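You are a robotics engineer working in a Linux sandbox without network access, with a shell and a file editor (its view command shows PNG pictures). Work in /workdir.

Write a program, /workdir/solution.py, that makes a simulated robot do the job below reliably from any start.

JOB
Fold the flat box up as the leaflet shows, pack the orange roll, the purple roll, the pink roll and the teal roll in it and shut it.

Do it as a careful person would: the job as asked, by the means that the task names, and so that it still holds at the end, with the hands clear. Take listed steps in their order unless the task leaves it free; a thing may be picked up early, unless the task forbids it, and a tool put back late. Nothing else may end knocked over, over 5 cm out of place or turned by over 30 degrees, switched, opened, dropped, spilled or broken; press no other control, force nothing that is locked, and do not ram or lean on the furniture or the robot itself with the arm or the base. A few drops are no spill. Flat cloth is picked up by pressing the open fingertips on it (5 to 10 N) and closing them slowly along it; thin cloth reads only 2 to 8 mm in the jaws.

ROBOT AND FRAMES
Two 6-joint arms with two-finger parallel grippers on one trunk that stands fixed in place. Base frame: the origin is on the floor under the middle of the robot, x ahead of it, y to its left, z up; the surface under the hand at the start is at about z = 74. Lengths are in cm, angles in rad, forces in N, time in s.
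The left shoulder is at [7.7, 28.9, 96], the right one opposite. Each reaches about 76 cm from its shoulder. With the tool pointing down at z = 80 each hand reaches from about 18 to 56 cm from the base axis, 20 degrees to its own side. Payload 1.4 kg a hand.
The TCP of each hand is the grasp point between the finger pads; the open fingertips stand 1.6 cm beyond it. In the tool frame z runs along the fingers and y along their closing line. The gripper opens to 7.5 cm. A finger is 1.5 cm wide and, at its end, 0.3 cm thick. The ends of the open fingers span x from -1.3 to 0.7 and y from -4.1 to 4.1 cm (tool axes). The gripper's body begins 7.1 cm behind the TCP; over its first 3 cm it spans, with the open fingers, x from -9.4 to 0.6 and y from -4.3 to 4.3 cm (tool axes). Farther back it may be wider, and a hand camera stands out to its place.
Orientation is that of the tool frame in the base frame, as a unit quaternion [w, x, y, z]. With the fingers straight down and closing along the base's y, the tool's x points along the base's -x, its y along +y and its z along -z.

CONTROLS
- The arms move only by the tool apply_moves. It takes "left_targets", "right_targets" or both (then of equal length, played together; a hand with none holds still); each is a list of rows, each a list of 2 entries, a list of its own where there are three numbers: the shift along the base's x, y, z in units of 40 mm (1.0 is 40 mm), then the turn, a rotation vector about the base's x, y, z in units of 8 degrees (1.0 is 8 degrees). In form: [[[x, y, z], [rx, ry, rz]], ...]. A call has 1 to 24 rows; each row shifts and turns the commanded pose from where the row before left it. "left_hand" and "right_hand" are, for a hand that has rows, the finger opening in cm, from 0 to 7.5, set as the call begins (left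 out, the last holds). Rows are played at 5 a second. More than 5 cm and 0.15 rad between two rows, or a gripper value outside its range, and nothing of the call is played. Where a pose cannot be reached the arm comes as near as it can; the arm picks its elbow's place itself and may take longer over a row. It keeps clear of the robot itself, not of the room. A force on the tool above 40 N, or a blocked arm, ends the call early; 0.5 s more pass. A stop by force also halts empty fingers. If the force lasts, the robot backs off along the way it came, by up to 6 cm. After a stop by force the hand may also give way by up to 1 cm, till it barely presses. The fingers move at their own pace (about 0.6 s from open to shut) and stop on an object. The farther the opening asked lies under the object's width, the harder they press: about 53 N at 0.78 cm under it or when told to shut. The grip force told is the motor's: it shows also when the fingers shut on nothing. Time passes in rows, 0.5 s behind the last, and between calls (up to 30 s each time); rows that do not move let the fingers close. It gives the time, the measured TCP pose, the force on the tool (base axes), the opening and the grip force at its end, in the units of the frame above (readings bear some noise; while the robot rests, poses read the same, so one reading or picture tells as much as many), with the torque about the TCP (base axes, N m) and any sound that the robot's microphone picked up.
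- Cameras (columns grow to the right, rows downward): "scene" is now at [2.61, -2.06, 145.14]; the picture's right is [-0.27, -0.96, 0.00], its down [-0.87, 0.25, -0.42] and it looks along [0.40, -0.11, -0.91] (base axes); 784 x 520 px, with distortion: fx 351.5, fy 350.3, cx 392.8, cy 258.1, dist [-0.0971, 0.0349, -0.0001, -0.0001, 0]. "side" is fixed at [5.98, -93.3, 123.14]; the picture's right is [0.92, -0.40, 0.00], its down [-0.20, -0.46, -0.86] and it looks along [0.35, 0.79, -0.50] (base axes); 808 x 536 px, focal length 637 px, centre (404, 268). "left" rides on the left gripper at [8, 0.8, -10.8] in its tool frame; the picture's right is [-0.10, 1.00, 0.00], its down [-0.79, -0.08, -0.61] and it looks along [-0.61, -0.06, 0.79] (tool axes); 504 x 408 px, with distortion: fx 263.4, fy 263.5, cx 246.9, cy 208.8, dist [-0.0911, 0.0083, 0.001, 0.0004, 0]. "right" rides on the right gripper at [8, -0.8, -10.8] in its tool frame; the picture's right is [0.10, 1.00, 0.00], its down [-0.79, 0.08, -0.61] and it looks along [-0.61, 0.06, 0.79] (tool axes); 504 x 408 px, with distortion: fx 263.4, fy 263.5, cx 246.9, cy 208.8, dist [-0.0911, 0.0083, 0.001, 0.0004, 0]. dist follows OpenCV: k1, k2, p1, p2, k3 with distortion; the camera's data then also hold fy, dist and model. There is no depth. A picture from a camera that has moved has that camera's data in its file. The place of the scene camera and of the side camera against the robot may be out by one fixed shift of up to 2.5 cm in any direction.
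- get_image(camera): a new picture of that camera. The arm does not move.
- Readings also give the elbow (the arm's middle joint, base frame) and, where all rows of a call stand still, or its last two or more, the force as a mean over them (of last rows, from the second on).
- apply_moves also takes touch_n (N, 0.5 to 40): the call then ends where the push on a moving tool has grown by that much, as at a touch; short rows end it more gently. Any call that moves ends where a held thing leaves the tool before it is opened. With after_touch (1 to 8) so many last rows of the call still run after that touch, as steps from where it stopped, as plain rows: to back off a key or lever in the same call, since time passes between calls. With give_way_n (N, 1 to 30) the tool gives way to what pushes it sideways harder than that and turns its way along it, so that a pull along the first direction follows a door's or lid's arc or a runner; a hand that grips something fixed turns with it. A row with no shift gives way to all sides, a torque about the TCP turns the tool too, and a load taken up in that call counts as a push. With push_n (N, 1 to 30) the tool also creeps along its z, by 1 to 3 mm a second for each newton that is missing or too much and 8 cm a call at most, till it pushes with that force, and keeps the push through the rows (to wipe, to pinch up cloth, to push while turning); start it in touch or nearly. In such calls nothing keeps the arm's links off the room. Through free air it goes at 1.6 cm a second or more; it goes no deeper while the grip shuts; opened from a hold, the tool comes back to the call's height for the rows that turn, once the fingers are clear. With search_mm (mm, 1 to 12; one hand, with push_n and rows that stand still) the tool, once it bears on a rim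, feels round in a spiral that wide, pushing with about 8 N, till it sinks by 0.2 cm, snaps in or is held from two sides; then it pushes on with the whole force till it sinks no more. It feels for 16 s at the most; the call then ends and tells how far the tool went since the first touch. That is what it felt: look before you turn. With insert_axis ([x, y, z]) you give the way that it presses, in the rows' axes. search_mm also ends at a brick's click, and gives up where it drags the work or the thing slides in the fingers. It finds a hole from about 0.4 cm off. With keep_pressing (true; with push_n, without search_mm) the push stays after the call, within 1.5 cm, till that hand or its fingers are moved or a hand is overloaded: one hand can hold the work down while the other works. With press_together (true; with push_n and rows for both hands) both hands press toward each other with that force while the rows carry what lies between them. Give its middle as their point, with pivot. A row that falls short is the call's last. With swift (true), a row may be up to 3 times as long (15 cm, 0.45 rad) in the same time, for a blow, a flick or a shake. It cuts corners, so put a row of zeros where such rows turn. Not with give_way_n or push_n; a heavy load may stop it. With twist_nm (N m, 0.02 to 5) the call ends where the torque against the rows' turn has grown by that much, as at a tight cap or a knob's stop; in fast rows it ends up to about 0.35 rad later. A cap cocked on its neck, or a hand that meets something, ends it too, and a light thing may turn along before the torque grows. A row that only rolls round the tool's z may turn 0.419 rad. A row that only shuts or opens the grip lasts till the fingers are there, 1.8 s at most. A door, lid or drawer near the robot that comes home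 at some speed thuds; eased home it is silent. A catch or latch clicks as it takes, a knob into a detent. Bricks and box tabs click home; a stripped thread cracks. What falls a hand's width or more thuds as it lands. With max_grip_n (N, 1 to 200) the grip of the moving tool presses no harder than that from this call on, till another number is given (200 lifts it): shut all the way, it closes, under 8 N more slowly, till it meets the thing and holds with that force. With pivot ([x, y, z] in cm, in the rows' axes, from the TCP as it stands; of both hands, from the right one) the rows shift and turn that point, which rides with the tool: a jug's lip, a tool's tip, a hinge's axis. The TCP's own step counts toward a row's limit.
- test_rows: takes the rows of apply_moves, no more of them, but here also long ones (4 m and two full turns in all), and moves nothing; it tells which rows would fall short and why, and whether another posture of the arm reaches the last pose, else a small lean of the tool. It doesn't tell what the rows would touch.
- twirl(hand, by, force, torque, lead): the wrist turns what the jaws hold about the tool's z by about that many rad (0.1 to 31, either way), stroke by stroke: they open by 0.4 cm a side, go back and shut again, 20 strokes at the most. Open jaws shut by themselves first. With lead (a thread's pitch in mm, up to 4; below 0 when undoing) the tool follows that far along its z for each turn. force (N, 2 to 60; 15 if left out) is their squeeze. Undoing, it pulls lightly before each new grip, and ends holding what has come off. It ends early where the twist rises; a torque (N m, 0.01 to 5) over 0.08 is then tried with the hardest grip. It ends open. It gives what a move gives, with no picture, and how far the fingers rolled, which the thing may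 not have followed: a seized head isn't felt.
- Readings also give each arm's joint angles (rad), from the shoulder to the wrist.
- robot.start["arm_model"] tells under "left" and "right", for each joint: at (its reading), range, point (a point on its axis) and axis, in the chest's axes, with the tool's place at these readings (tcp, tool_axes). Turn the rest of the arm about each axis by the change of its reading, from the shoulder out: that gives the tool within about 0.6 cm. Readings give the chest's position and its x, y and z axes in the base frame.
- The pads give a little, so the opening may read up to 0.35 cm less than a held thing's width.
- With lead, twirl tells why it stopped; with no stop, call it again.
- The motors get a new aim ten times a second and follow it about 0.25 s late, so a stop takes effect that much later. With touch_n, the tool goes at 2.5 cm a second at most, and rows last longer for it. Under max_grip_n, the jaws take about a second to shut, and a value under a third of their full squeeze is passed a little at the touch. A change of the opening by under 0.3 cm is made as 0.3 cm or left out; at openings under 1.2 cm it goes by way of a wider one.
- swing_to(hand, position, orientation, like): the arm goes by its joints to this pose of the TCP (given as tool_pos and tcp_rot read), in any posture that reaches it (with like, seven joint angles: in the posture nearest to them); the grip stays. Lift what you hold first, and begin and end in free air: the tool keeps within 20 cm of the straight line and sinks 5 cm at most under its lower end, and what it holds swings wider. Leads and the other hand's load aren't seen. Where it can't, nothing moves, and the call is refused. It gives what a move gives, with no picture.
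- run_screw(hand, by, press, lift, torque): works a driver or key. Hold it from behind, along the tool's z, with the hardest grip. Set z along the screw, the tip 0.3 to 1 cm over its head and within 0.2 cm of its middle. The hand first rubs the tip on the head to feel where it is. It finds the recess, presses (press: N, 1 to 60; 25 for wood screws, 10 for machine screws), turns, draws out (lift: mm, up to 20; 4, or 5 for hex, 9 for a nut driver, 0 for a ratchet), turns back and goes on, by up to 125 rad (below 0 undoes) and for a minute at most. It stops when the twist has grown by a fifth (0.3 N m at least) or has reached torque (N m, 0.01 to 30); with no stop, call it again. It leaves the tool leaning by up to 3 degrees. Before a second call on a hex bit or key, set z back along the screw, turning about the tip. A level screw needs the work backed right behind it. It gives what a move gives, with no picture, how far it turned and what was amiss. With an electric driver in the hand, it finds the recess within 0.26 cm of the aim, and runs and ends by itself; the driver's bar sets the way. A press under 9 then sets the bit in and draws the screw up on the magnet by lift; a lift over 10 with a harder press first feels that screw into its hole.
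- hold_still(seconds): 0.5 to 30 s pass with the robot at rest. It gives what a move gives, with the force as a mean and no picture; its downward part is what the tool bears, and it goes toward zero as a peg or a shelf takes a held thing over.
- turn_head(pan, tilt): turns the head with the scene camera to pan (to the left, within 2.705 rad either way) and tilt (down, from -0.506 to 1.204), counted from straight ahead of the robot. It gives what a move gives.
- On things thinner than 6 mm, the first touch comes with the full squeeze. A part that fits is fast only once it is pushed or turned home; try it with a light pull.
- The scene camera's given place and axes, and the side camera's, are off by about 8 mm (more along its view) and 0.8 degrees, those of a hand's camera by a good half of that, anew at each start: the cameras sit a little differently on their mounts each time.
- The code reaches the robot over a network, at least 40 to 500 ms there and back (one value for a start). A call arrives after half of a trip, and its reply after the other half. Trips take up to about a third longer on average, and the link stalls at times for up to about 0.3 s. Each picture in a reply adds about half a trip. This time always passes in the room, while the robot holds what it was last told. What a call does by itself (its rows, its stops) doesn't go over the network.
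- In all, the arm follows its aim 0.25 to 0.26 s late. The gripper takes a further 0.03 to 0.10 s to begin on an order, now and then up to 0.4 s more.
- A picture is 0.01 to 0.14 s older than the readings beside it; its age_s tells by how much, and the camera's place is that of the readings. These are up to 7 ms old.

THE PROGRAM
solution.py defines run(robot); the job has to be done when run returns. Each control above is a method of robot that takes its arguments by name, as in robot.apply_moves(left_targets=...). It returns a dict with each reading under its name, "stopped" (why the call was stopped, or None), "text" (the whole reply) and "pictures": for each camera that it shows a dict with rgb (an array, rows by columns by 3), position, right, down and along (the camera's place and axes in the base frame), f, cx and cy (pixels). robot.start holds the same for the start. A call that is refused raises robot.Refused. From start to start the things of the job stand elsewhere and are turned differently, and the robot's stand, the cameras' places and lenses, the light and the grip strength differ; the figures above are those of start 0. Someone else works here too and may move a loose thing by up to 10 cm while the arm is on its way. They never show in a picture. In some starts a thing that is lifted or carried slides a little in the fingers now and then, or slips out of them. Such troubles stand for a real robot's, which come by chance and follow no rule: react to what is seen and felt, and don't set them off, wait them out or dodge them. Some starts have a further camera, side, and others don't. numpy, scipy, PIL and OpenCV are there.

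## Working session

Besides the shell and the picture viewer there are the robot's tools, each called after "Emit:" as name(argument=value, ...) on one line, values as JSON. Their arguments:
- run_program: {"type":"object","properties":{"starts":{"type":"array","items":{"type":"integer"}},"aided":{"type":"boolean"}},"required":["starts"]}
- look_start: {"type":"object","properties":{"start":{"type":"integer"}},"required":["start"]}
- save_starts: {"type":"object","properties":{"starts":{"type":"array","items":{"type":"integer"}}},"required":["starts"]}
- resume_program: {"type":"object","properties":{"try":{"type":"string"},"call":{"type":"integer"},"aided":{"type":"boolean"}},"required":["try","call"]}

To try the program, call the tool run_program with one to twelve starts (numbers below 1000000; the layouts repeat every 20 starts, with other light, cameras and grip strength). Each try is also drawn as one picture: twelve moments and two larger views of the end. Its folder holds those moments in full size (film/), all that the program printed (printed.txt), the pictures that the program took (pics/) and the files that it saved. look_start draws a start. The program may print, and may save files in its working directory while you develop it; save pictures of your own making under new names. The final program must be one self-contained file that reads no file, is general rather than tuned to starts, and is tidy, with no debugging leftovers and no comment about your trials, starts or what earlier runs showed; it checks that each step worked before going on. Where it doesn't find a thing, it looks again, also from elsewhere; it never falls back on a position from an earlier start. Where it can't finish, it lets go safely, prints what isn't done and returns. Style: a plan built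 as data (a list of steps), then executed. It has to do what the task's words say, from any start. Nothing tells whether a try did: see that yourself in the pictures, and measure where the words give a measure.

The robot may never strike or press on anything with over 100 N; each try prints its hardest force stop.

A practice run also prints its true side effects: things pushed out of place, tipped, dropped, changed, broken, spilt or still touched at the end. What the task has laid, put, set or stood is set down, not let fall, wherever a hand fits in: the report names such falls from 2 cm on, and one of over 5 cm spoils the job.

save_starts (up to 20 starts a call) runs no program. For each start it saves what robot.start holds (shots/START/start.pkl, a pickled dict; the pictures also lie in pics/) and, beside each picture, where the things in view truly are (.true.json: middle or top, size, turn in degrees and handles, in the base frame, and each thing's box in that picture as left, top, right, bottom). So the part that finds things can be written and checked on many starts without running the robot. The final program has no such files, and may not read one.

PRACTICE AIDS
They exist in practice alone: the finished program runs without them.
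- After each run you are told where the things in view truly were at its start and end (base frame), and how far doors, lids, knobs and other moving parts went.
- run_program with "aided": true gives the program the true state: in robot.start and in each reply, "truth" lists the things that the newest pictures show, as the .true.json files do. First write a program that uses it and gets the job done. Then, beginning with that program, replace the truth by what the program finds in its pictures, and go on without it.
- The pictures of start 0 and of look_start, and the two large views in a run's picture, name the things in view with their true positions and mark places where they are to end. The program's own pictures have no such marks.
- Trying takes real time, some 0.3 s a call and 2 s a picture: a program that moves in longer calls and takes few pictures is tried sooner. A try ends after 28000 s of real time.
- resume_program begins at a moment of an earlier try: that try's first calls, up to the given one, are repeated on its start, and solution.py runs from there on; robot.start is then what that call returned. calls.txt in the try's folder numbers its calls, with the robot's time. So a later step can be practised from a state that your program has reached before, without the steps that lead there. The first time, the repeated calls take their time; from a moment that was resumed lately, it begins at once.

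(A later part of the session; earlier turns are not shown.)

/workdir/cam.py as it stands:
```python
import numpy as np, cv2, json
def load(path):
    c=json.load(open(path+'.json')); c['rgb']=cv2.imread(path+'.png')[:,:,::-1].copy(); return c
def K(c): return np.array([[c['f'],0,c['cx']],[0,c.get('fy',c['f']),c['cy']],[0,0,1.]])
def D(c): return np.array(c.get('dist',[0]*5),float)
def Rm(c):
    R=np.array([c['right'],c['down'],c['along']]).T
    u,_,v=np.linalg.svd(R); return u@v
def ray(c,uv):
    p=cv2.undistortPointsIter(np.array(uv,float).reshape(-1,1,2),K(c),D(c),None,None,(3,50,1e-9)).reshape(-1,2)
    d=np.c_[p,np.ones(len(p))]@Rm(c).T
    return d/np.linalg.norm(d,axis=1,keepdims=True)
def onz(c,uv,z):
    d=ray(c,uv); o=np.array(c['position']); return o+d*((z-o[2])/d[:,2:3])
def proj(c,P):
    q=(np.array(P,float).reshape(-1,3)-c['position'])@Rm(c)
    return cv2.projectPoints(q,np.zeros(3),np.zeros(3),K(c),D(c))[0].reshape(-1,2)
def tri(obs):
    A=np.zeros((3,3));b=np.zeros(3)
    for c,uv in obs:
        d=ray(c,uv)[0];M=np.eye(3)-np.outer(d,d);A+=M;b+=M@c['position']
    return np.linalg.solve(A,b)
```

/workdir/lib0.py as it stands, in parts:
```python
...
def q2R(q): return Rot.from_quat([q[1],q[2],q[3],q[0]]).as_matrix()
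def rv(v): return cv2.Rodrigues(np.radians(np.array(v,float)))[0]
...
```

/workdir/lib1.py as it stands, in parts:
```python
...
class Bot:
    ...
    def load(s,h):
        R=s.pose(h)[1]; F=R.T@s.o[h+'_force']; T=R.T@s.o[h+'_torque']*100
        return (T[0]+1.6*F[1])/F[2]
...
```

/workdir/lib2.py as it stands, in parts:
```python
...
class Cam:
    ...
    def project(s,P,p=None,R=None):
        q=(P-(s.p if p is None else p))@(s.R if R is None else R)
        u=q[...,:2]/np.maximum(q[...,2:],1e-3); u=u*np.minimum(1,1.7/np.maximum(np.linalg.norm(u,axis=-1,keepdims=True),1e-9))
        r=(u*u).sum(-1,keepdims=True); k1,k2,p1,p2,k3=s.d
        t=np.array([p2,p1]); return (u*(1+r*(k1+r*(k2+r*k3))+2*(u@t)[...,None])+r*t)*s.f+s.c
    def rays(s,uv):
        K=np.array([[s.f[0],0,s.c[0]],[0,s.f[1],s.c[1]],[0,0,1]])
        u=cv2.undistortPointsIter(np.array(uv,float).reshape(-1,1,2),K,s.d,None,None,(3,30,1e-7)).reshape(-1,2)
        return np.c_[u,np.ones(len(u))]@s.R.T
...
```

```bash
cd /workdir; cat runs/022*/printed.txt | cut -c1-220; ls runs; ls start0/pics
```

```text
rest near 0.0
11 near close a -0.5 g 0 f 1 load -3.1: r dp[-1.1 -0.1 -0.2] dr[-0.  1.  0.] F[-3. -0. 20.] o4.24 g12.3 | near=0.6 [39.0, -10.3, 74.1] 174.0 0
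d 1.1 0.31191810907439477
12 near rot 3.5 load -3.8: r dp[-1.  -0.1 -0. ] dr[-1.  2. -0.] F[-4.  1. 23.] o4.2 g11.7 | near=6.0 [39.0, -10.3, 74.1] 174.0 0
13 near rot 13.5 load -4.2: r dp[-1.   0.1  0.2] dr[-0.  2. -0.] F[-4. -0. 23.] o4.16 g17.5 | near=17.0 [39.0, -10.3, 74.1] 174.0 0
14 near rot 24.5 load -4.9: r dp[-0.9  0.2  0.4] dr[-0.  2. -1.] F[-6. -0. 24.] o4.08 g12.0 | near=28.9 [39.0, -10.3, 74.1] 174.0 0
rest near 8.5
23 near close a 3.5 g 0 f 1 load -4.1: r dp[-0.6 -0.4 -0.2] dr[-2.  0. -0.] F[-4.  1. 23.] o5.96 g16.0 | near=9.8 [39.0, -10.3, 74.1] 174.0 0
d 2.723057815621287 2.0538181606489925
24 near rot 11.5 load -5.1: r dp[-0.6 -0.3  0. ] dr[-1.  1. -0.] F[-4.  0. 22.] o5.84 g8.9 | near=24.0 [39.0, -10.3, 74.1] 174.0 0
25 near rot 21.5 load -4.9: r dp[-0.5 -0.1  0.3] dr[-1.  1. -0.] F[-4. -2. 23.] o5.6 g11.0 | near=37.2 [39.0, -10.3, 74.1] 174.0 0
26 near rot 30.5 load -2.8: r dp[-0.7  0.1  0.3] dr[-0.  2. -1.] F[-1.  2. 22.] o4.28 g3.7 | near=41.5 [39.6, -10.4, 74.1] 173.0 0
rest near 20.4
35 near close a 3.5 g 0 f 1 load -3.7: r dp[-0.6 -0.3 -0.2] dr[-2.  1.  0.] F[-4.  0. 23.] o5.92 g14.5 | near=22.6 [39.7, -10.4, 74.1] 173.0 0
d 2.9258546011917863 2.1586589957779103
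36 near rot 11.5 load -4.1: r dp[-0.6 -0.2  0. ] dr[-1.  1.  0.] F[-4. -1. 23.] o5.56 g10.6 | near=37.3 [39.7, -10.4, 74.1] 173.0 0
37 near rot 21.5 load -3.9: r dp[-0.7 -0.   0.2] dr[-1.  2. -0.] F[-4. -1. 22.] o4.76 g10.0 | near=51.9 [39.8, -10.4, 74.1] 173.0 0
38 near rot 30.5 load -4.4: r dp[-1.3  0.2  0.3] dr[-0.  3. -1.] F[-5.  0. 22.] o3.44 g15.7 | near=51.5 [40.6, -10.6, 74.1] 172.0 0
est 95.5
39 near sq 102 load -3.5: r dp[-1.8  0.3  0.7] dr[-0.  5. -1.] F[-4.  1. 25.] o3.4 g22.8 | near=53.5 [40.6, -10.6, 74.1] 172.0 0
40 near sq 108 load -3.9: r dp[-2.   0.3  1.1] dr[-0.  5. -1.] F[-6.  1. 27.] o2.84 g12.3 | near=57.6 [40.6, -10.6, 74.1] 172.0 0
41 near sq 115 load -3.5: r dp[-2.1  0.3  1.5] dr[-0.  6. -1.] F[-5.  2. 29.] o2.4 g12.2 | near=61.9 [40.7, -10.6, 74.1] 172.0 0
rest near 31.4
50 near close a 3.5 g 0 f 1 load -3.5: r dp[-0.7 -0.2 -0.2] dr[-2.  1.  0.] F[-4.  1. 22.] o5.84 g13.4 | near=33.8 [41.4, -10.6, 74.1] 172.0 0
d 3.254080874680717 2.3568066143329878
51 near rot 11.5 load -3.6: r dp[-0.6 -0.1 -0. ] dr[-1.  2.  0.] F[-2.  0. 22.] o5.12 g9.1 | near=50.1 [41.5, -10.6, 74.1] 172.0 0
52 near rot 21.5 load -3.1: r dp[-1.2  0.2  0.1] dr[ 0.  3. -0.] F[-2.  1. 20.] o3.44 g5.8 | near=59.2 [42.1, -10.7, 74.1] 172.0 0
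STOP stopped in row 1 (right hand): the force on the tool passed its limit at 40 N (the readings are from after the stop); the commanded pose is now the measured one
53 near rot 30.5 load -6.2: r dp[0. 0. 0.] dr[0. 0. 0.] F[ 1. -0.  4.] o3.04 g5.3 | near=57.5 [42.3, -10.7, 74.1] 172.0 0
est 104.5
54 near sq 108 load -3.8: r dp[-1.1  0.6  0.6] dr[ 0.  3. -2.] F[-6.  1. 27.] o2.96 g13.0 | near=66.7 [43.3, -10.7, 74.1] 171.0 0
55 near sq 112 load -3.6: r dp[-1.2  0.6  0.8] dr[ 0.  3. -2.] F[-5.  2. 28.] o2.8 g19.6 | near=68.4 [43.3, -10.7, 74.1] 171.0 0
56 near sq 115 load -3.0: r dp[-1.2  0.6  1. ] dr[ 0.  3. -2.] F[-2.  1. 27.] o2.52 g17.8 | near=71.8 [43.3, -10.7, 74.1] 171.0 0
rest near 37.6
65 near close a 3.5 g 0 f 1 load -2.9: r dp[-0.  -0.3 -0.3] dr[-1. -0.  0.] F[-1.  0. 22.] o5.28 g5.0 | near=55.3 [43.6, -10.8, 74.1] 171.0 0
d 3.494224598047653 2.01092688813846
66 near rot 11.5 load -3.4: r dp[ 0.3 -0.2 -0.3] dr[-1. -1.  0.] F[-3. -1. 21.] o2.88 g15.6 | near=98.2 [43.6, -10.7, 74.1] 171.0 0
67 near rot 21.5 load -4.3: r dp[-0.5  0.1  0.2] dr[-1.  1.  0.] F[-6.  1. 22.] o2.64 g8.3 | near=113.1 [43.6, -10.7, 74.1] 171.0 0
68 near rot 30.5 load -3.5: r dp[-0.4  0.2  0.5] dr[-0.  1. -1.] F[-6. -1. 23.] o2.48 g0.1 | near=119.0 [43.6, -10.7, 74.1] 171.0 0
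est 108.5
69 near sq 111 load -3.6: r dp[-0.5  0.2  0.5] dr[-0.  2. -0.] F[-5. -1. 26.] o2.48 g0.1 | near=119.5 [43.6, -10.7, 74.1] 171.0 0
70 near sq 113 load -1.2: r dp[-0.5  0.1  0.5] dr[-0.  2. -1.] F[-0.  2. 26.] o2.2 g1.6 | near=127.1 [43.6, -10.7, 74.1] 171.0 0
71 near sq 115 load -3.0: r dp[-0.5  0.2  0.5] dr[ 0.  2. -0.] F[-4.  0. 26.] o2.2 g1.3 | near=127.4 [43.6, -10.7, 74.1] 171.0 0
rest near 72.6
79 near sq 100 load -4.2: r dp[0.1 0.2 0.3] dr[ 0.  0. -0.] F[-3. -0. 27.] o5.12 g0.0 | near=97.8 [43.7, -10.7, 74.1] 171.0 0
80 near sq 120 load -3.5: r dp[0.2 0.3 0.4] dr[ 0.  0. -0.] F[-2.  0. 25.] o3.92 g0.0 | near=118.4 [43.7, -10.7, 74.1] 171.0 0
81 near sq 141 load -3.9: r dp[0.1 0.4 0.5] dr[ 0.  0. -0.] F[-4. -0. 26.] o3.04 g1.9 | near=136.0 [43.7, -10.7, 74.1] 171.0 0
rest near 76.4
89 near sq 100 load -4.8: r dp[ 0.4 -0.   0.1] dr[-0. -1. -0.] F[-4.  0. 26.] o5.32 g0.1 | near=105.8 [43.7, -10.8, 74.1] 171.0 0
90 near sq 120 load -3.9: r dp[0.5 0.1 0.3] dr[-0. -1. -1.] F[-3.  0. 26.] o4.12 g0.2 | near=128.5 [43.7, -10.8, 74.1] 171.0 0
STOP stopped in row 4 (right hand): the force on the tool passed its limit at 40 N (the readings are from after the stop); the commanded pose is now the measured one
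91 near sq 155 load -0.6: r dp[0. 0. 0.] dr[0. 0. 0.] F[-1.  1.  2.] o2.6 g1.3 | near=125.4 [43.7, -10.8, 74.1] 171.0 0
rest far 0.1
101 far close a 4.0 g 10 f 1 load -1.3: r dp[ 0.1 -0.5 -0.8] dr[0. 3. 1.] F[ 0. -3. 22.] o2.56 g0.1 | far=0.1 [44.2, -10.9, 74.1] 171.0 0
d 1.1 -1.3680987844236907
102 far rot 8.0 load -1.3: r dp[ 0.2 -0.5 -0.8] dr[-0.  3.  1.] F[ 1. -2. 18.] o2.56 g0.0 | far=0.1 [44.2, -10.9, 74.1] 171.0 0
103 far rot 18.0 load -1.6: r dp[-0.  -0.6 -1.2] dr[-1.  3.  1.] F[ 2. -0. 18.] o2.52 g0.0 | far=0.1 [44.2, -10.9, 74.1] 171.0 0
STOP stopped in row 9 (right hand): the arm was blocked (hand on something outside); the commanded pose is now the measured one
104 far rot 29.0 load -3.0: r dp[0. 0. 0.] dr[0. 0. 0.] F[-0. -0.  4.] o2.56 g0.1 | far=0.1 [44.2, -10.9, 74.1] 171.0 0
rest far 0.1
116 far close a 7.0 g 0 f -1 load -1.6: r dp[-0.6 -0.2 -0.4] dr[ 1. -1.  1.] F[ 1.  0. 23.] o2.52 g0.1 | far=0.1 [43.6, -11.0, 74.1] 171.0 0
d 1.1 -1.4080987844236907
117 far rot 11.0 load -1.3: r dp[-0.6 -0.1 -0.5] dr[ 0. -1.  1.] F[ 1.  0. 20.] o2.52 g0.2 | far=0.1 [43.6, -11.0, 74.1] 171.0 0
118 far rot 21.0 load -1.6: r dp[-0.6 -0.2 -0.8] dr[ 0. -1.  1.] F[ 1. -0. 19.] o2.48 g0.0 | far=0.1 [43.6, -11.0, 74.1] 171.0 0
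119 far rot 32.0 load -1.5: r dp[-0.8 -0.3 -1.1] dr[ 1. -1.  1.] F[ 3. -0. 16.] o2.44 g0.2 | far=0.1 [43.6, -11.0, 74.1] 171.0 0
rest far 0.1
136 far close a 2.5 g 10 f 1 load -1.0: r dp[-1.1 -0.4 -0.7] dr[-0.  3.  1.] F[-0. -2. 22.] o2.48 g0.1 | far=0.0 [43.6, -11.0, 74.1] 171.0 0
d 1.1 -1.4480987844236908
137 far rot 6.5 load -1.2: r dp[-1.2 -0.4 -0.8] dr[-1.  3. -0.] F[ 1. -2. 20.] o2.48 g0.1 | far=0.0 [43.6, -11.0, 74.1] 171.0 0
138 far rot 16.5 load -1.2: r dp[-1.4 -0.5 -1.2] dr[-1.  3. -0.] F[ 0. -1. 20.] o2.44 g0.1 | far=0.0 [43.6, -11.0, 74.1] 171.0 0
STOP stopped in row 9 (right hand): the arm was blocked (hand on something outside); the commanded pose is now the measured one
139 far rot 27.5 load -2.1: r dp[0. 0. 0.] dr[0. 0. 0.] F[-0. -1.  4.] o2.48 g0.0 | far=0.0 [43.6, -11.0, 74.1] 171.0 0
rest far 0.0
154 far close a -0.5 g 10 f 1 load -0.9: r dp[-0.1 -0.5 -0.6] dr[0. 0. 1.] F[-0. -2. 20.] o2.48 g0.0 | far=0.0 [43.4, -11.0, 74.1] 172.0 0
d 1.1 -1.4480818909256055
155 far rot 3.5 load -1.4: r dp[-0.2 -0.5 -0.8] dr[-1.  0. -0.] F[ 1. -1. 18.] o2.48 g0.1 | far=0.0 [43.4, -11.0, 74.1] 172.0 0
156 far rot 13.5 load -1.6: r dp[-0.4 -0.6 -1.1] dr[-1.  1. -0.] F[ 3. -1. 17.] o2.44 g0.1 | far=0.0 [43.4, -11.0, 74.1] 172.0 0
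STOP stopped in row 9 (right hand): the arm was blocked (hand on something outside); the commanded pose is now the measured one
157 far rot 24.5 load -3.4: r dp[0. 0. 0.] dr[0. 0. 0.] F[-0. -1.  3.] o2.48 g0.0 | far=0.0 [43.4, -11.0, 74.1] 172.0 0
rest far 0.0
170 far close a 1.0 g 0 f -1 load -1.2: r dp[-0.7 -0.1 -0.3] dr[ 1. -1.  1.] F[-0. -0. 23.] o2.48 g0.0 | far=0.0 [42.9, -11.0, 74.1] 172.0 0
d 1.1 -1.4480818909256055
171 far rot 5.0 load -1.5: r dp[-0.7 -0.2 -0.4] dr[ 0. -1.  1.] F[ 0. -1. 21.] o2.48 g0.1 | far=0.0 [42.9, -11.0, 74.1] 172.0 0
172 far rot 15.0 load -1.5: r dp[-0.7 -0.2 -0.6] dr[ 0. -1.  1.] F[ 1.  0. 20.] o2.44 g0.1 | far=0.0 [42.9, -11.0, 74.1] 172.0 0
173 far rot 26.0 load -1.5: r dp[-0.7 -0.3 -0.9] dr[ 1. -1.  1.] F[ 1. -1. 18.] o2.4 g0.1 | far=0.0 [42.9, -11.0, 74.1] 172.0 0
rest far 0.0
185 far close a 2.5 g 0 f -1 load -1.3: r dp[-0.7 -0.1 -0.3] dr[ 1. -1.  1.] F[ 1.  1. 22.] o2.4 g0.0 | far=0.0 [43.1, -11.0, 74.1] 172.0 0
d 1.1 -1.5280818909256055
186 far rot 6.5 load -1.3: r dp[-0.7 -0.1 -0.4] dr[ 0. -1.  1.] F[-0.  1. 21.] o2.4 g0.0 | far=0.0 [43.1, -11.0, 74.1] 172.0 0
187 far rot 16.5 load -1.4: r dp[-0.7 -0.1 -0.7] dr[ 1. -2.  1.] F[ 1.  1. 20.] o2.36 g0.0 | far=0.0 [43.1, -11.0, 74.1] 172.0 0
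188 far rot 27.5 load -1.8: r dp[-0.6 -0.2 -0.9] dr[ 1. -1.  1.] F[ 2. -1. 17.] o2.52 g0.2 | far=0.0 [43.1, -11.0, 74.1] 172.0 0
rest far 0.0
200 far close a 4.0 g 0 f -1 load -1.4: r dp[-0.6 -0.1 -0.4] dr[ 1. -1.  1.] F[ 1. -0. 24.] o2.56 g0.0 | far=0.0 [43.4, -11.0, 74.1] 172.0 0
d 1.1 -1.3680818909256054
201 far rot 8.0 load -1.3: r dp[-0.6 -0.  -0.4] dr[ 1. -1.  1.] F[ 0.  0. 20.] o2.56 g0.1 | far=0.0 [43.4, -11.0, 74.1] 172.0 0
202 far rot 18.0 load -1.5: r dp[-0.6 -0.1 -0.7] dr[ 1. -1.  1.] F[ 1.  0. 18.] o2.52 g0.0 | far=0.0 [43.4, -11.0, 74.1] 172.0 0
203 far rot 29.0 load -1.6: r dp[-0.7 -0.2 -1. ] dr[ 1. -1.  1.] F[ 1.  1. 17.] o2.48 g0.0 | far=0.0 [43.4, -11.0, 74.1] 172.0 0
002_start0
003_start0
004_start18
005_start18
006_start18
007_start18
008_start18
009_start18
010_start18
011_start18
012_start18
013_start18
014_start18
015_start18
016_start18
017_start18
018_start18
019_start18
020_start18
021_start18
022_start18
000_left.json
000_left.png
000_right.json
000_right.png
000_scene.json
000_scene.png
000_side.json
000_side.png
```

View /workdir/runs/022_start18/film.png

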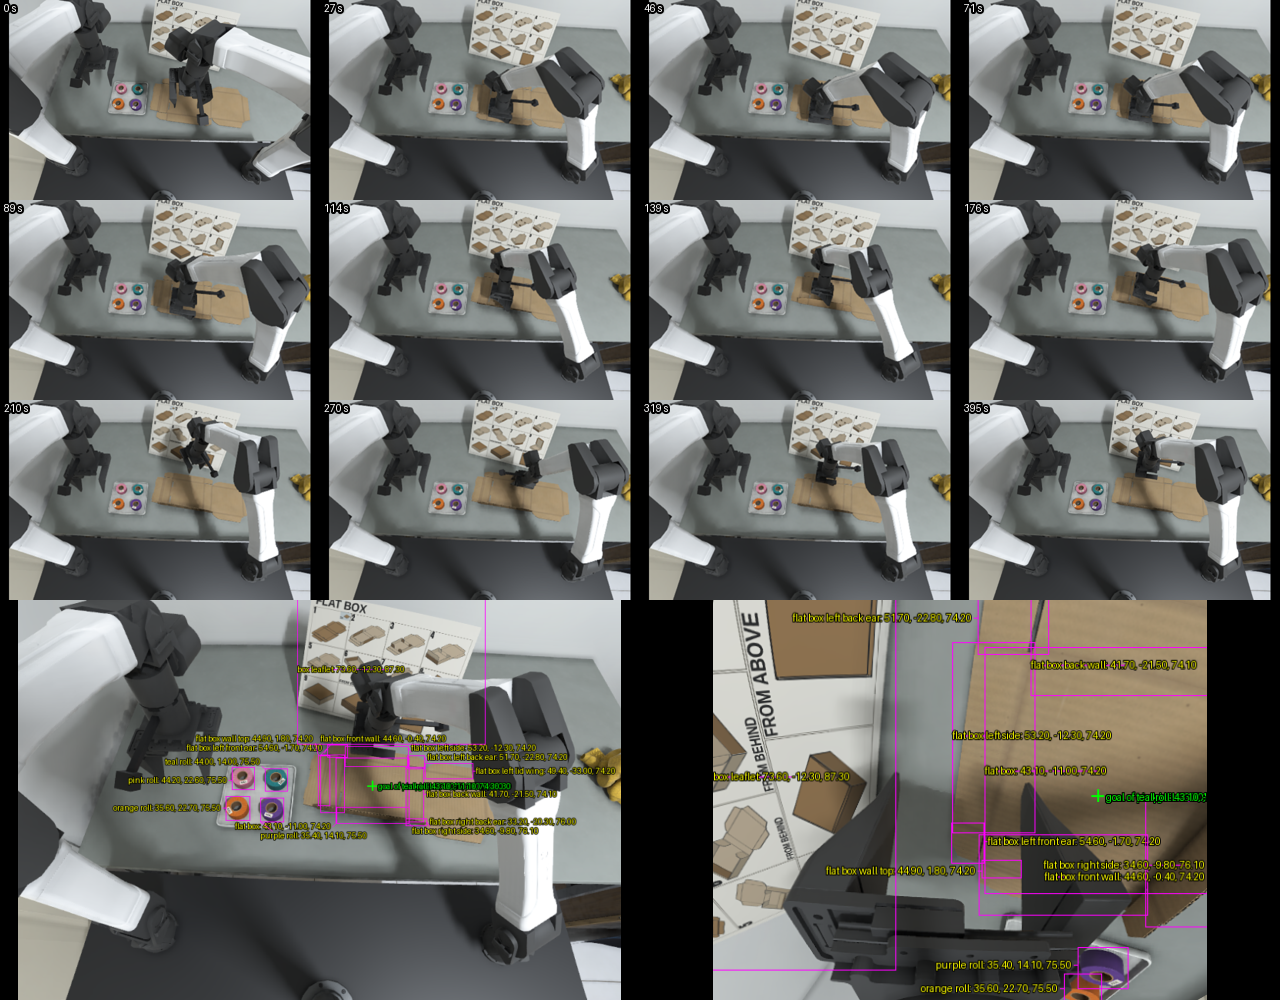

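```bash
cd /workdir; ls v | head -50; ls runs/022*/film; cat runs/022*/calls.txt | head -20; cat flatfit.py
```

```text
ff_00_right.png
ff_00_scene.png
ff_00_side.png
ff_01_right.png
ff_01_scene.png
ff_01_side.png
ff_02_right.png
ff_02_scene.png
ff_02_side.png
ff_03_right.png
ff_03_scene.png
ff_03_side.png
ff_04_right.png
ff_04_scene.png
ff_04_side.png
ff_05_right.png
ff_05_scene.png
ff_05_side.png
ff_06_right.png
ff_06_scene.png
ff_06_side.png
ff_07_right.png
ff_07_scene.png
ff_07_side.png
ff_08_right.png
ff_08_scene.png
ff_08_side.png
ff_09_right.png
ff_09_scene.png
ff_09_side.png
ff_10_right.png
ff_10_scene.png
ff_10_side.png
ff_11_right.png
ff_11_scene.png
ff_11_side.png
ff_12_right.png
ff_12_scene.png
ff_12_side.png
ff_13_right.png
ff_13_scene.png
ff_13_side.png
ff_14_right.png
ff_14_scene.png
ff_14_side.png
ff_15_right.png
ff_15_scene.png
ff_15_side.png
ff_16_right.png
ff_16_scene.png
00_0s.png
01_27s.png
02_46s.png
03_71s.png
04_89s.png
05_114s.png
06_139s.png
07_176s.png
08_210s.png
09_270s.png
10_319s.png
11_395s.png
1 1.0 s apply_moves
2 1.1 s get_image
3 5.0 s apply_moves
4 6.2 s apply_moves
5 8.1 s apply_moves
6 9.7 s apply_moves
7 11.3 s apply_moves
8 12.9 s apply_moves
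9 14.5 s apply_moves
10 21.6 s apply_moves
11 23.0 s apply_moves
12 24.4 s apply_moves
13 27.1 s apply_moves
14 29.6 s apply_moves
15 31.0 s apply_moves
16 33.0 s apply_moves
17 33.1 s get_image
18 34.2 s apply_moves
19 35.4 s apply_moves
20 37.2 s apply_moves
from lib0 import *
exec(open('lib2.py').read())
from cam import load
from scipy.optimize import least_squares
def outline(step=.4):
    P=[];N=[];I=[]
    for n,(_,_,_,poly,cut) in PANELS.items():
        poly=np.array(poly)
        for i in cut:
            a,b=poly[i],poly[(i+1)%len(poly)];L=np.linalg.norm(b-a);t=(b-a)/L
            if abs(a[0]-b[0])<.01 and 7.8<abs(a[0])<8.5: continue
            k=max(1,int((L-.4)/step))
            for s in (np.arange(k)+.5)/k*(L-.4)+.2: P.append(a+t*s);N.append((t[1],-t[0]));I.append((n,i))
    return np.array(P),np.array(N),I
OP,ON,OI=outline()
def chroma(rgb):
    f=rgb.astype('f4'); return f[...,0]-f[...,2],f.mean(-1)
def flatfit(cam,pose,search=(20,10,5,3,3),prior=(2.,5.),draw=None):
    Rb,tb=frames(pose,{})['base']; P=np.c_[OP,OP[:,0]*0+HALF]@Rb.T+tb; N=np.c_[ON,ON[:,0]*0]@Rb.T
    C,Y=chroma(cam.rgb); x=np.zeros(6)
    pj=lambda x,P:cam.project(P,cam.p+x[:3],rv(x[3:])@cam.R)
    for S in search:
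        uv=pj(x,P); T=np.cross(N,[0,0,1]); t=pj(x,P+T*.05)-uv; n=np.c_[t[:,1],-t[:,0]]; n/=np.linalg.norm(n,axis=1,keepdims=True)+1e-9
        n*=np.sign(((pj(x,P+N*.05)-uv)*n).sum(1))[:,None]
        ok=(uv>6).all(1)&(uv<cam.size-7).all(1)
        s=np.arange(-S-4,S+4.1,.5); g=uv[:,None]+n[:,None]*s[:,None]; c=sample(C,g); y=sample(Y,g)
        d=(c[:,:-6]-c[:,6:])/(y[:,:-6]+15); d=d[:,1:-1]; s1=s[4:-4]
        k=np.clip(d.argmax(1),1,len(s1)-2); r=np.arange(len(k)); 
        e=c[:,3:-5]-c[:,5:-3]; w=np.exp(-.5*((s1-s1[k][:,None])/1.5)**2)*np.maximum(e,0)**2
        off=(w*s1).sum(1)/(w.sum(1)+1e-9)
        ok&=(d[r,k]>.15)&(y[r,np.minimum(k+12,len(s)-1)]>.45*y[r,k])
        tgt=uv+n*off[:,None]
        f=lambda x:np.r_[((pj(x,P[ok])-tgt[ok])*n[ok]).sum(1),x[:3]/prior[0],x[3:]/prior[1]]
        o=least_squares(f,x,loss='cauchy',f_scale=max(.5,S/6)); x=o.x
    res=o.fun[:-6]; cov=np.linalg.inv(o.jac.T@o.jac)
    if draw is not None:
        im=cv2.resize(cam.rgb[:,:,::-1],None,fx=2,fy=2)
        for u,k in zip(pj(x,P),ok): cv2.circle(im,tuple(int(v) for v in u*2+.5),1,(0,255,0) if k else (0,0,255),-1)
        cv2.imwrite(draw,im)
    scale=np.abs(((pj(x,P+N*.1)-pj(x,P))*n).sum(1))[ok]*10
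    return x,ok,res,cov,scale
if __name__=='__main__':
    import glob
    np.set_printoptions(precision=2,suppress=True,linewidth=170)
    acc={}
    for i in range(20):
        T={}
        for f in glob.glob(f'shots/{i}/pics/*.true.json'):
            for t in json.load(open(f))['things']: T[t['name']]=t
        d=np.array(T['flat box front wall']['centre'][:2])-T['flat box back wall']['centre'][:2]
        pose=(*T['flat box']['centre'][:2],T['flat box']['yaw']+180)
        for c in ('left','right','side','scene'):
            cam=Cam(load(f'shots/{i}/pics/000_{c}'))
            if c=='left':continue
            x,ok,res,cov,sc=flatfit(cam,pose,draw=f'v/ff_{i:02d}_{c}.png')
            if i<8:print(i,c,x,ok.sum(),np.median(np.abs(res)).round(2),np.sqrt(np.diag(cov)))
            if np.median(np.abs(res))<.4:
              for j,r,s in zip(np.where(ok)[0],res,sc):
                if abs(r)<2: acc.setdefault(OI[j],[]).append(-r/s)
    print([(k,len(v),np.median(v).round(2)) for k,v in acc.items()])
```

View /workdir/start0/pics/000_side.png

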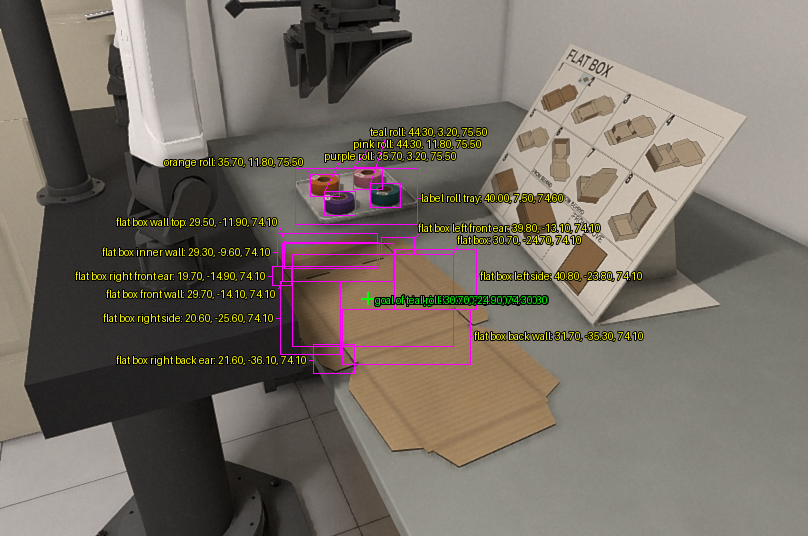

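```bash
cd /workdir; cat cam.py mont.py; python3 -c "
import cv2,numpy as np
ims=[cv2.imread(f'shots/{i}/pics/000_{h}.png') for i,h in ((1,'right'),(5,'right'),(1,'left'),(7,'left'))]
cv2.imwrite('v/m.png',cv2.resize(np.vstack([np.hstack(ims[:2]),np.hstack(ims[2:])]),None,fx=1.3,fy=1.3))
"; cat shots/1/pics/000_right.json; head -c 1500 shots/1/pics/000_right.true.json
```

```text
import numpy as np, cv2, json
def load(path):
    c=json.load(open(path+'.json')); c['rgb']=cv2.imread(path+'.png')[:,:,::-1].copy(); return c
def K(c): return np.array([[c['f'],0,c['cx']],[0,c.get('fy',c['f']),c['cy']],[0,0,1.]])
def D(c): return np.array(c.get('dist',[0]*5),float)
def Rm(c):
    R=np.array([c['right'],c['down'],c['along']]).T
    u,_,v=np.linalg.svd(R); return u@v
def ray(c,uv):
    p=cv2.undistortPointsIter(np.array(uv,float).reshape(-1,1,2),K(c),D(c),None,None,(3,50,1e-9)).reshape(-1,2)
    d=np.c_[p,np.ones(len(p))]@Rm(c).T
    return d/np.linalg.norm(d,axis=1,keepdims=True)
def onz(c,uv,z):
    d=ray(c,uv); o=np.array(c['position']); return o+d*((z-o[2])/d[:,2:3])
def proj(c,P):
    q=(np.array(P,float).reshape(-1,3)-c['position'])@Rm(c)
    return cv2.projectPoints(q,np.zeros(3),np.zeros(3),K(c),D(c))[0].reshape(-1,2)
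def tri(obs):
    A=np.zeros((3,3));b=np.zeros(3)
    for c,uv in obs:
        d=ray(c,uv)[0];M=np.eye(3)-np.outer(d,d);A+=M;b+=M@c['position']
    return np.linalg.solve(A,b)
import cv2,numpy as np,glob,sys
# usage: mont.py glob [cols] [crop x0,y0,x1,y1|-] [scale] [idx list]
fs=sorted(glob.glob(sys.argv[1])); cols=int(sys.argv[2]) if len(sys.argv)>2 else 4
if len(sys.argv)>5: fs=eval('fs'+sys.argv[5]) if sys.argv[5][0]=='[' else [fs[int(i)] for i in sys.argv[5].split(',')]
ims=[]
for f in fs:
    im=cv2.imread(f)
    if len(sys.argv)>3 and sys.argv[3]!='-':
        x0,y0,x1,y1=map(int,sys.argv[3].split(','));im=im[y0:y1,x0:x1]
    s=float(sys.argv[4]) if len(sys.argv)>4 else 1
    im=cv2.resize(im,None,fx=s,fy=s,interpolation=cv2.INTER_CUBIC if s>=1 else cv2.INTER_AREA)
    cv2.putText(im,f.split('/')[-1][:-4],(3,14),0,.5,(0,255,255),1);ims.append(im)
H=max(i.shape[0] for i in ims);W=max(i.shape[1] for i in ims)
ims=[cv2.copyMakeBorder(i,0,H-i.shape[0],0,W-i.shape[1],0) for i in ims]
ims+=[ims[0]*0]*(-len(ims)%cols)
cv2.imwrite('v/m.png',np.vstack([np.hstack(ims[k:k+cols]) for k in range(0,len(ims),cols)]))
{"position": [29.67, -28.31, 105.73], "right": [-0.1016, 0.9947, 0.0115], "down": [0.7843, 0.073, 0.6161], "along": [0.6121, 0.0715, -0.7876], "f": 263.4, "cx": 246.9, "cy": 208.8, "fy": 263.5, "dist": [-0.0911, 0.0083, 0.001, 0.0004, 0], "model": "radial", "age_s": 0.04}{"time_s": 0.0, "things": [{"name": "flat box", "centre": [42.7, -26.0, 74.1], "size": [16.3, 17.3, 0.3], "yaw": 174.0, "tilt": 0, "foot_top_z": [74.0, 74.3], "box": [184, 52, 344, 197]}, {"name": "orange roll", "centre": [40.7, 11.8, 75.5], "size": [5.4, 5.4, 2.2], "yaw": -140.0, "tilt": 0, "foot_top_z": [74.4, 76.6], "box": [500, 133, 523, 175]}, {"name": "flat box inside", "top": [42.6, -26.1, 74.3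], "size": [13.6, 13.6], "yaw": 174.0}, {"name": "purple roll", "centre": [40.7, 3.2, 75.5], "size": [5.4, 5.4, 2.2], "yaw": -105.0, "tilt": 0, "foot_top_z": [74.4, 76.6], "box": [449, 123, 501, 170]}, {"name": "pink roll", "centre": [49.3, 11.8, 75.5], "size": [5.4, 5.4, 2.2], "yaw": -70.0, "tilt": 0, "foot_top_z": [74.4, 76.6], "box": [469, 184, 513, 221]}, {"name": "teal roll", "centre": [49.3, 3.2, 75.5], "size": [5.4, 5.4, 2.2], "yaw": -35.0, "tilt": 0, "foot_top_z": [74.4, 76.6], "box": [422, 180, 467, 217]}, {"name": "door lever", "centre": [13.9, 57.2, 102.1], "handles": [[10.8, 49.4, 102.2]], "moves": "turns", "axis": [0.0, -1.0, 0.0], "pivot": [17.8, 55.2, 102.0], "now": -0.0, "shut_open": [0.0, 40.0]}, {"name": "flat box right side", "centre": [32.6, -24.9, 74.1], "moves": "turns", "axis": [0.11, 0.99, 0.0], "pivot": [34.6, -25.1, 74.1], "now": 0.0, "shut_open": [90.0, 0.0], "box": [193, 13, 354, 84]}, {"name": "flat box back wall", "centre": [41.5, -36.5, 74.1], "moves": "turns", "axis": [-0.99, 0.11, 0.0], "pivot": [41.7, -34.6, 74.1], "now": -0.0, "shut_open": [90.0
```

View /workdir/v/m.png

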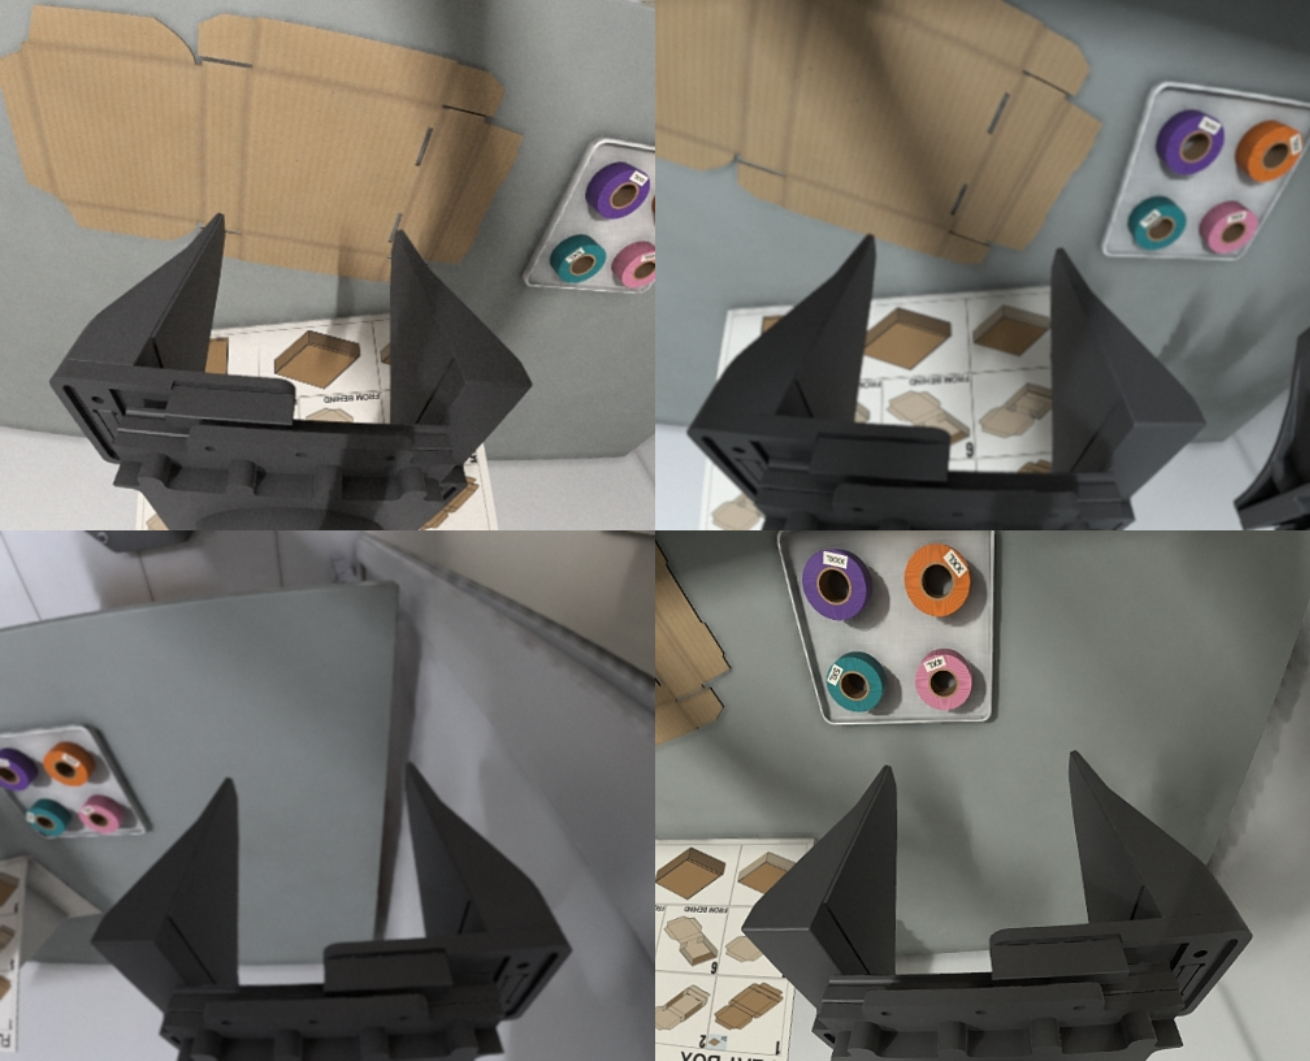

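```bash
cd /workdir; cat > lib4.py <<'E'
def find_tips(cam,guess):
    """Pixels of the two fingertips' points, from the dark outlines near the guessed pixels."""
    out=[]
    for u,v in guess.astype(int):
        x0,y0=u-40,v-40
        g=cv2.resize(cam.rgb[y0:y0+110,x0:x0+80].max(2).astype('f4'),None,fx=4,fy=4,interpolation=cv2.INTER_CUBIC)
        dark,light=np.percentile(g[-80:],15),np.percentile(g[:240],50)
        m=(g<(dark+light)/2).astype('u1'); n,lab=cv2.connectedComponents(m)
        k=np.bincount(lab[-1][m[-1]>0],minlength=1).argmax(); ys,xs=np.nonzero(lab==k)
        if k==0 or ys.min()<8 or light<1.4*dark: return None
        top=ys<ys.min()+12
        out.append((x0+(xs[top].mean()+.5)/4-.5,y0+(ys.min()+.5)/4-.5))
    return np.array(out)
E
cat > t1.py <<'E'
from lib0 import *
exec(open('lib2.py').read()); exec(open('lib4.py').read())
from scipy.optimize import least_squares
np.set_printoptions(precision=2,suppress=True,linewidth=170)
A={}
for i in range(20):
    st=pickle.load(open(f'shots/{i}/start.pkl','rb'))
    for h in ('left','right'):
        c=Cam(st['pictures'][h]); p=np.array(st[h+'_tool_pos']); R=q2R(st[h+'_tcp_rot']); op=st[h+'_opening']
        P=np.array([[.55,-op/2-.1,1.6],[.55,op/2+.1,1.6]])@R.T+p
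        uv=find_tips(c,c.project(P))
        if uv is None: print(i,h,'none'); continue
        o=least_squares(lambda x:(c.project(P,c.p+R@x)-uv).ravel(),np.zeros(3))
        A.setdefault(h,[]).append(o.x)
        if i<6: print(i,h,op,(R.T@(c.p-p)),o.x,o.fun)
for h in A: print(h,np.mean(A[h],0),np.std(A[h],0))
E
python3 t1.py
```

```text
0 left 7.5 [  7.94   0.81 -10.81] [-0.4   0.1   0.87] [ 0.02  0.18 -0.01 -0.17]
0 right 7.5 [  7.92  -0.78 -10.69] [-1.06 -0.04  1.12] [ 0.5  -6.4  -0.63  6.62]
1 left none
1 right none
2 left 7.49 [  8.03   0.77 -10.78] [0.05 0.24 0.13] [-0.01 -0.11  0.01  0.1 ]
2 right 7.49 [  8.    -0.8  -10.73] [0.33 0.13 0.14] [ 0.01 -0.18 -0.02  0.18]
3 left 7.51 [  8.03   0.81 -10.81] [-1.09 -0.27  1.52] [-0.   -0.04  0.    0.04]
3 right 7.51 [  8.01  -0.72 -10.72] [-0.07  0.    0.83] [ 0.04 -0.57 -0.05  0.59]
4 left 7.51 [  7.98   0.74 -10.81] [ 0.39  0.45 -1.25] [-0.46 -4.96  0.38  4.82]
4 right 7.51 [  7.99  -0.83 -10.75] [-0.31  0.13  0.67] [-0.02  0.32  0.03 -0.33]
5 left 7.49 [  8.    0.8 -10.8] [-0.29 -0.37 -0.28] [-0.05 -0.55  0.04  0.53]
5 right 7.49 [  7.99  -0.75 -10.71] [-0.08  0.45  0.76] [ 0.06 -0.74 -0.07  0.77]
8 left none
11 right none
13 right none
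15 left none
16 left none
17 left none
left [-0.34  0.    0.37] [0.54 0.27 0.69]
right [-0.25 -0.07  0.28] [0.46 0.28 0.46]
```

```bash
cd /workdir; python3 -c "
import cv2,numpy as np
im=cv2.imread('shots/7/pics/000_left.png')[150:360,50:470]
im=(255*(im/255.)**.55).astype('u1')
im=cv2.resize(im,None,fx=3.4,fy=3.4,interpolation=cv2.INTER_CUBIC)
for x in range(50,470,50): cv2.putText(im,str(x),(int((x-50)*3.4),12),0,.4,(0,0,255)); cv2.line(im,(int((x-50+.5)*3.4),14),(int((x-50+.5)*3.4),24),(0,0,255))
for y in range(150,360,25): cv2.putText(im,str(y),(0,int((y-150+.5)*3.4)),0,.4,(0,0,255)); cv2.line(im,(25,int((y-150+.5)*3.4)),(35,int((y-150+.5)*3.4)),(0,0,255))
cv2.imwrite('v/m.png',im)
"
```

```text
(no output)
```

View /workdir/v/m.png

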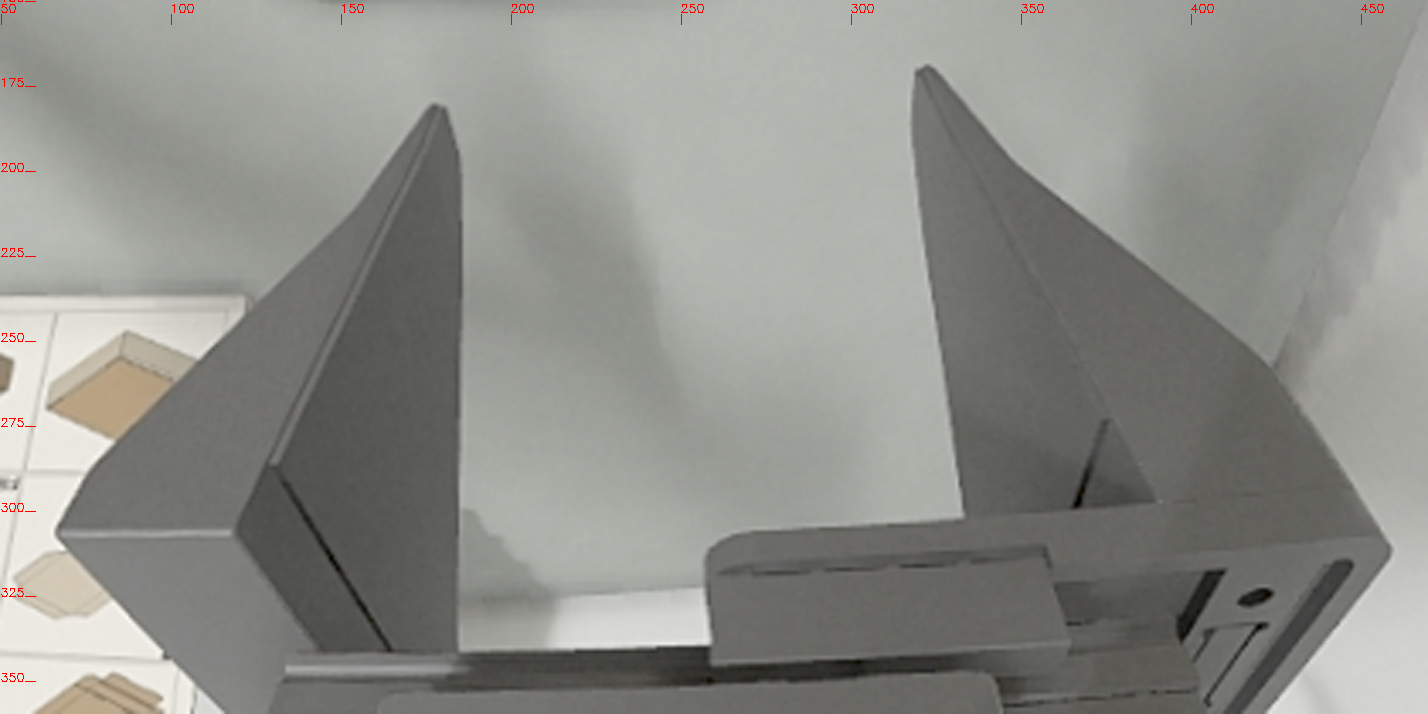

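```bash
cd /workdir; cat > t2.py <<'E'
from lib0 import *
exec(open('lib2.py').read())
from scipy.optimize import least_squares
np.set_printoptions(precision=2,suppress=True,linewidth=170)
st=pickle.load(open('shots/7/start.pkl','rb'));h='left'
c=Cam(st['pictures'][h]); p=np.array(st[h+'_tool_pos']); R=q2R(st[h+'_tcp_rot'])
c.p=R.T@(c.p-p); c.R=R.T@c.R; p0=c.p.copy(); R0=c.R.copy()
def on(uv,ax,val):
    d=c.rays(uv); return c.p+d*((val-c.p[ax])/d[:,ax:ax+1])
L=[(179.5,181),(130,286),(119,306),(175.8,181),(153,212),(77,287),(67,306)]
Rr=[(320.5,170),(376,273),(391,297),(324,169),(349,198),(424,257),(445,293)]
Li=[(181,182),(184.5,198),(185,215),(184.5,300)];Ri=[(319,171),(318,186),(320,210),(333,301)]
def f(x):
    c.p=p0+x[:3]; c.R=rv(x[3:])@R0; a=on(L,0,.6); b=on(Rr,0,.6)
    return np.r_[a[:2,1]+3.75,b[:2,1]-3.75,a[0,2]-1.6,b[0,2]-1.6,(a-b*[1,-1,1])[1:6,1:].ravel()*.5,x[3:]*.05]
o=least_squares(f,np.zeros(6));f(o.x);print(o.x)
print(on(L,0,.6),on(Rr,0,.6),on(Li,1,-3.75),on(Ri,1,3.75),sep='\n')
E
python3 t2.py
```

```text
[-1.15 -0.25  0.2  -0.15  3.36 -0.36]
[[ 0.6  -3.67  1.62]
 [ 0.6  -3.8  -5.3 ]
 [ 0.6  -3.87 -6.05]
 [ 0.6  -3.89  1.66]
 [ 0.6  -4.28 -1.16]
 [ 0.6  -5.69 -5.27]
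 [ 0.6  -5.63 -6.02]]
[[ 0.6   3.71  1.58]
 [ 0.6   3.81 -5.37]
 [ 0.6   3.89 -6.25]
 [ 0.6   3.91  1.66]
 [ 0.6   4.29 -1.21]
 [ 0.6   5.56 -4.89]
 [ 0.6   5.42 -6.29]]
[[ 0.32 -3.75  2.04]
 [-0.66 -3.75  1.94]
 [-1.37 -3.75  1.28]
 [-4.22 -3.75 -2.26]]
[[ 0.31  3.75  2.04]
 [-0.62  3.75  2.05]
 [-1.69  3.75  1.26]
 [-4.53  3.75 -2.6 ]]
```

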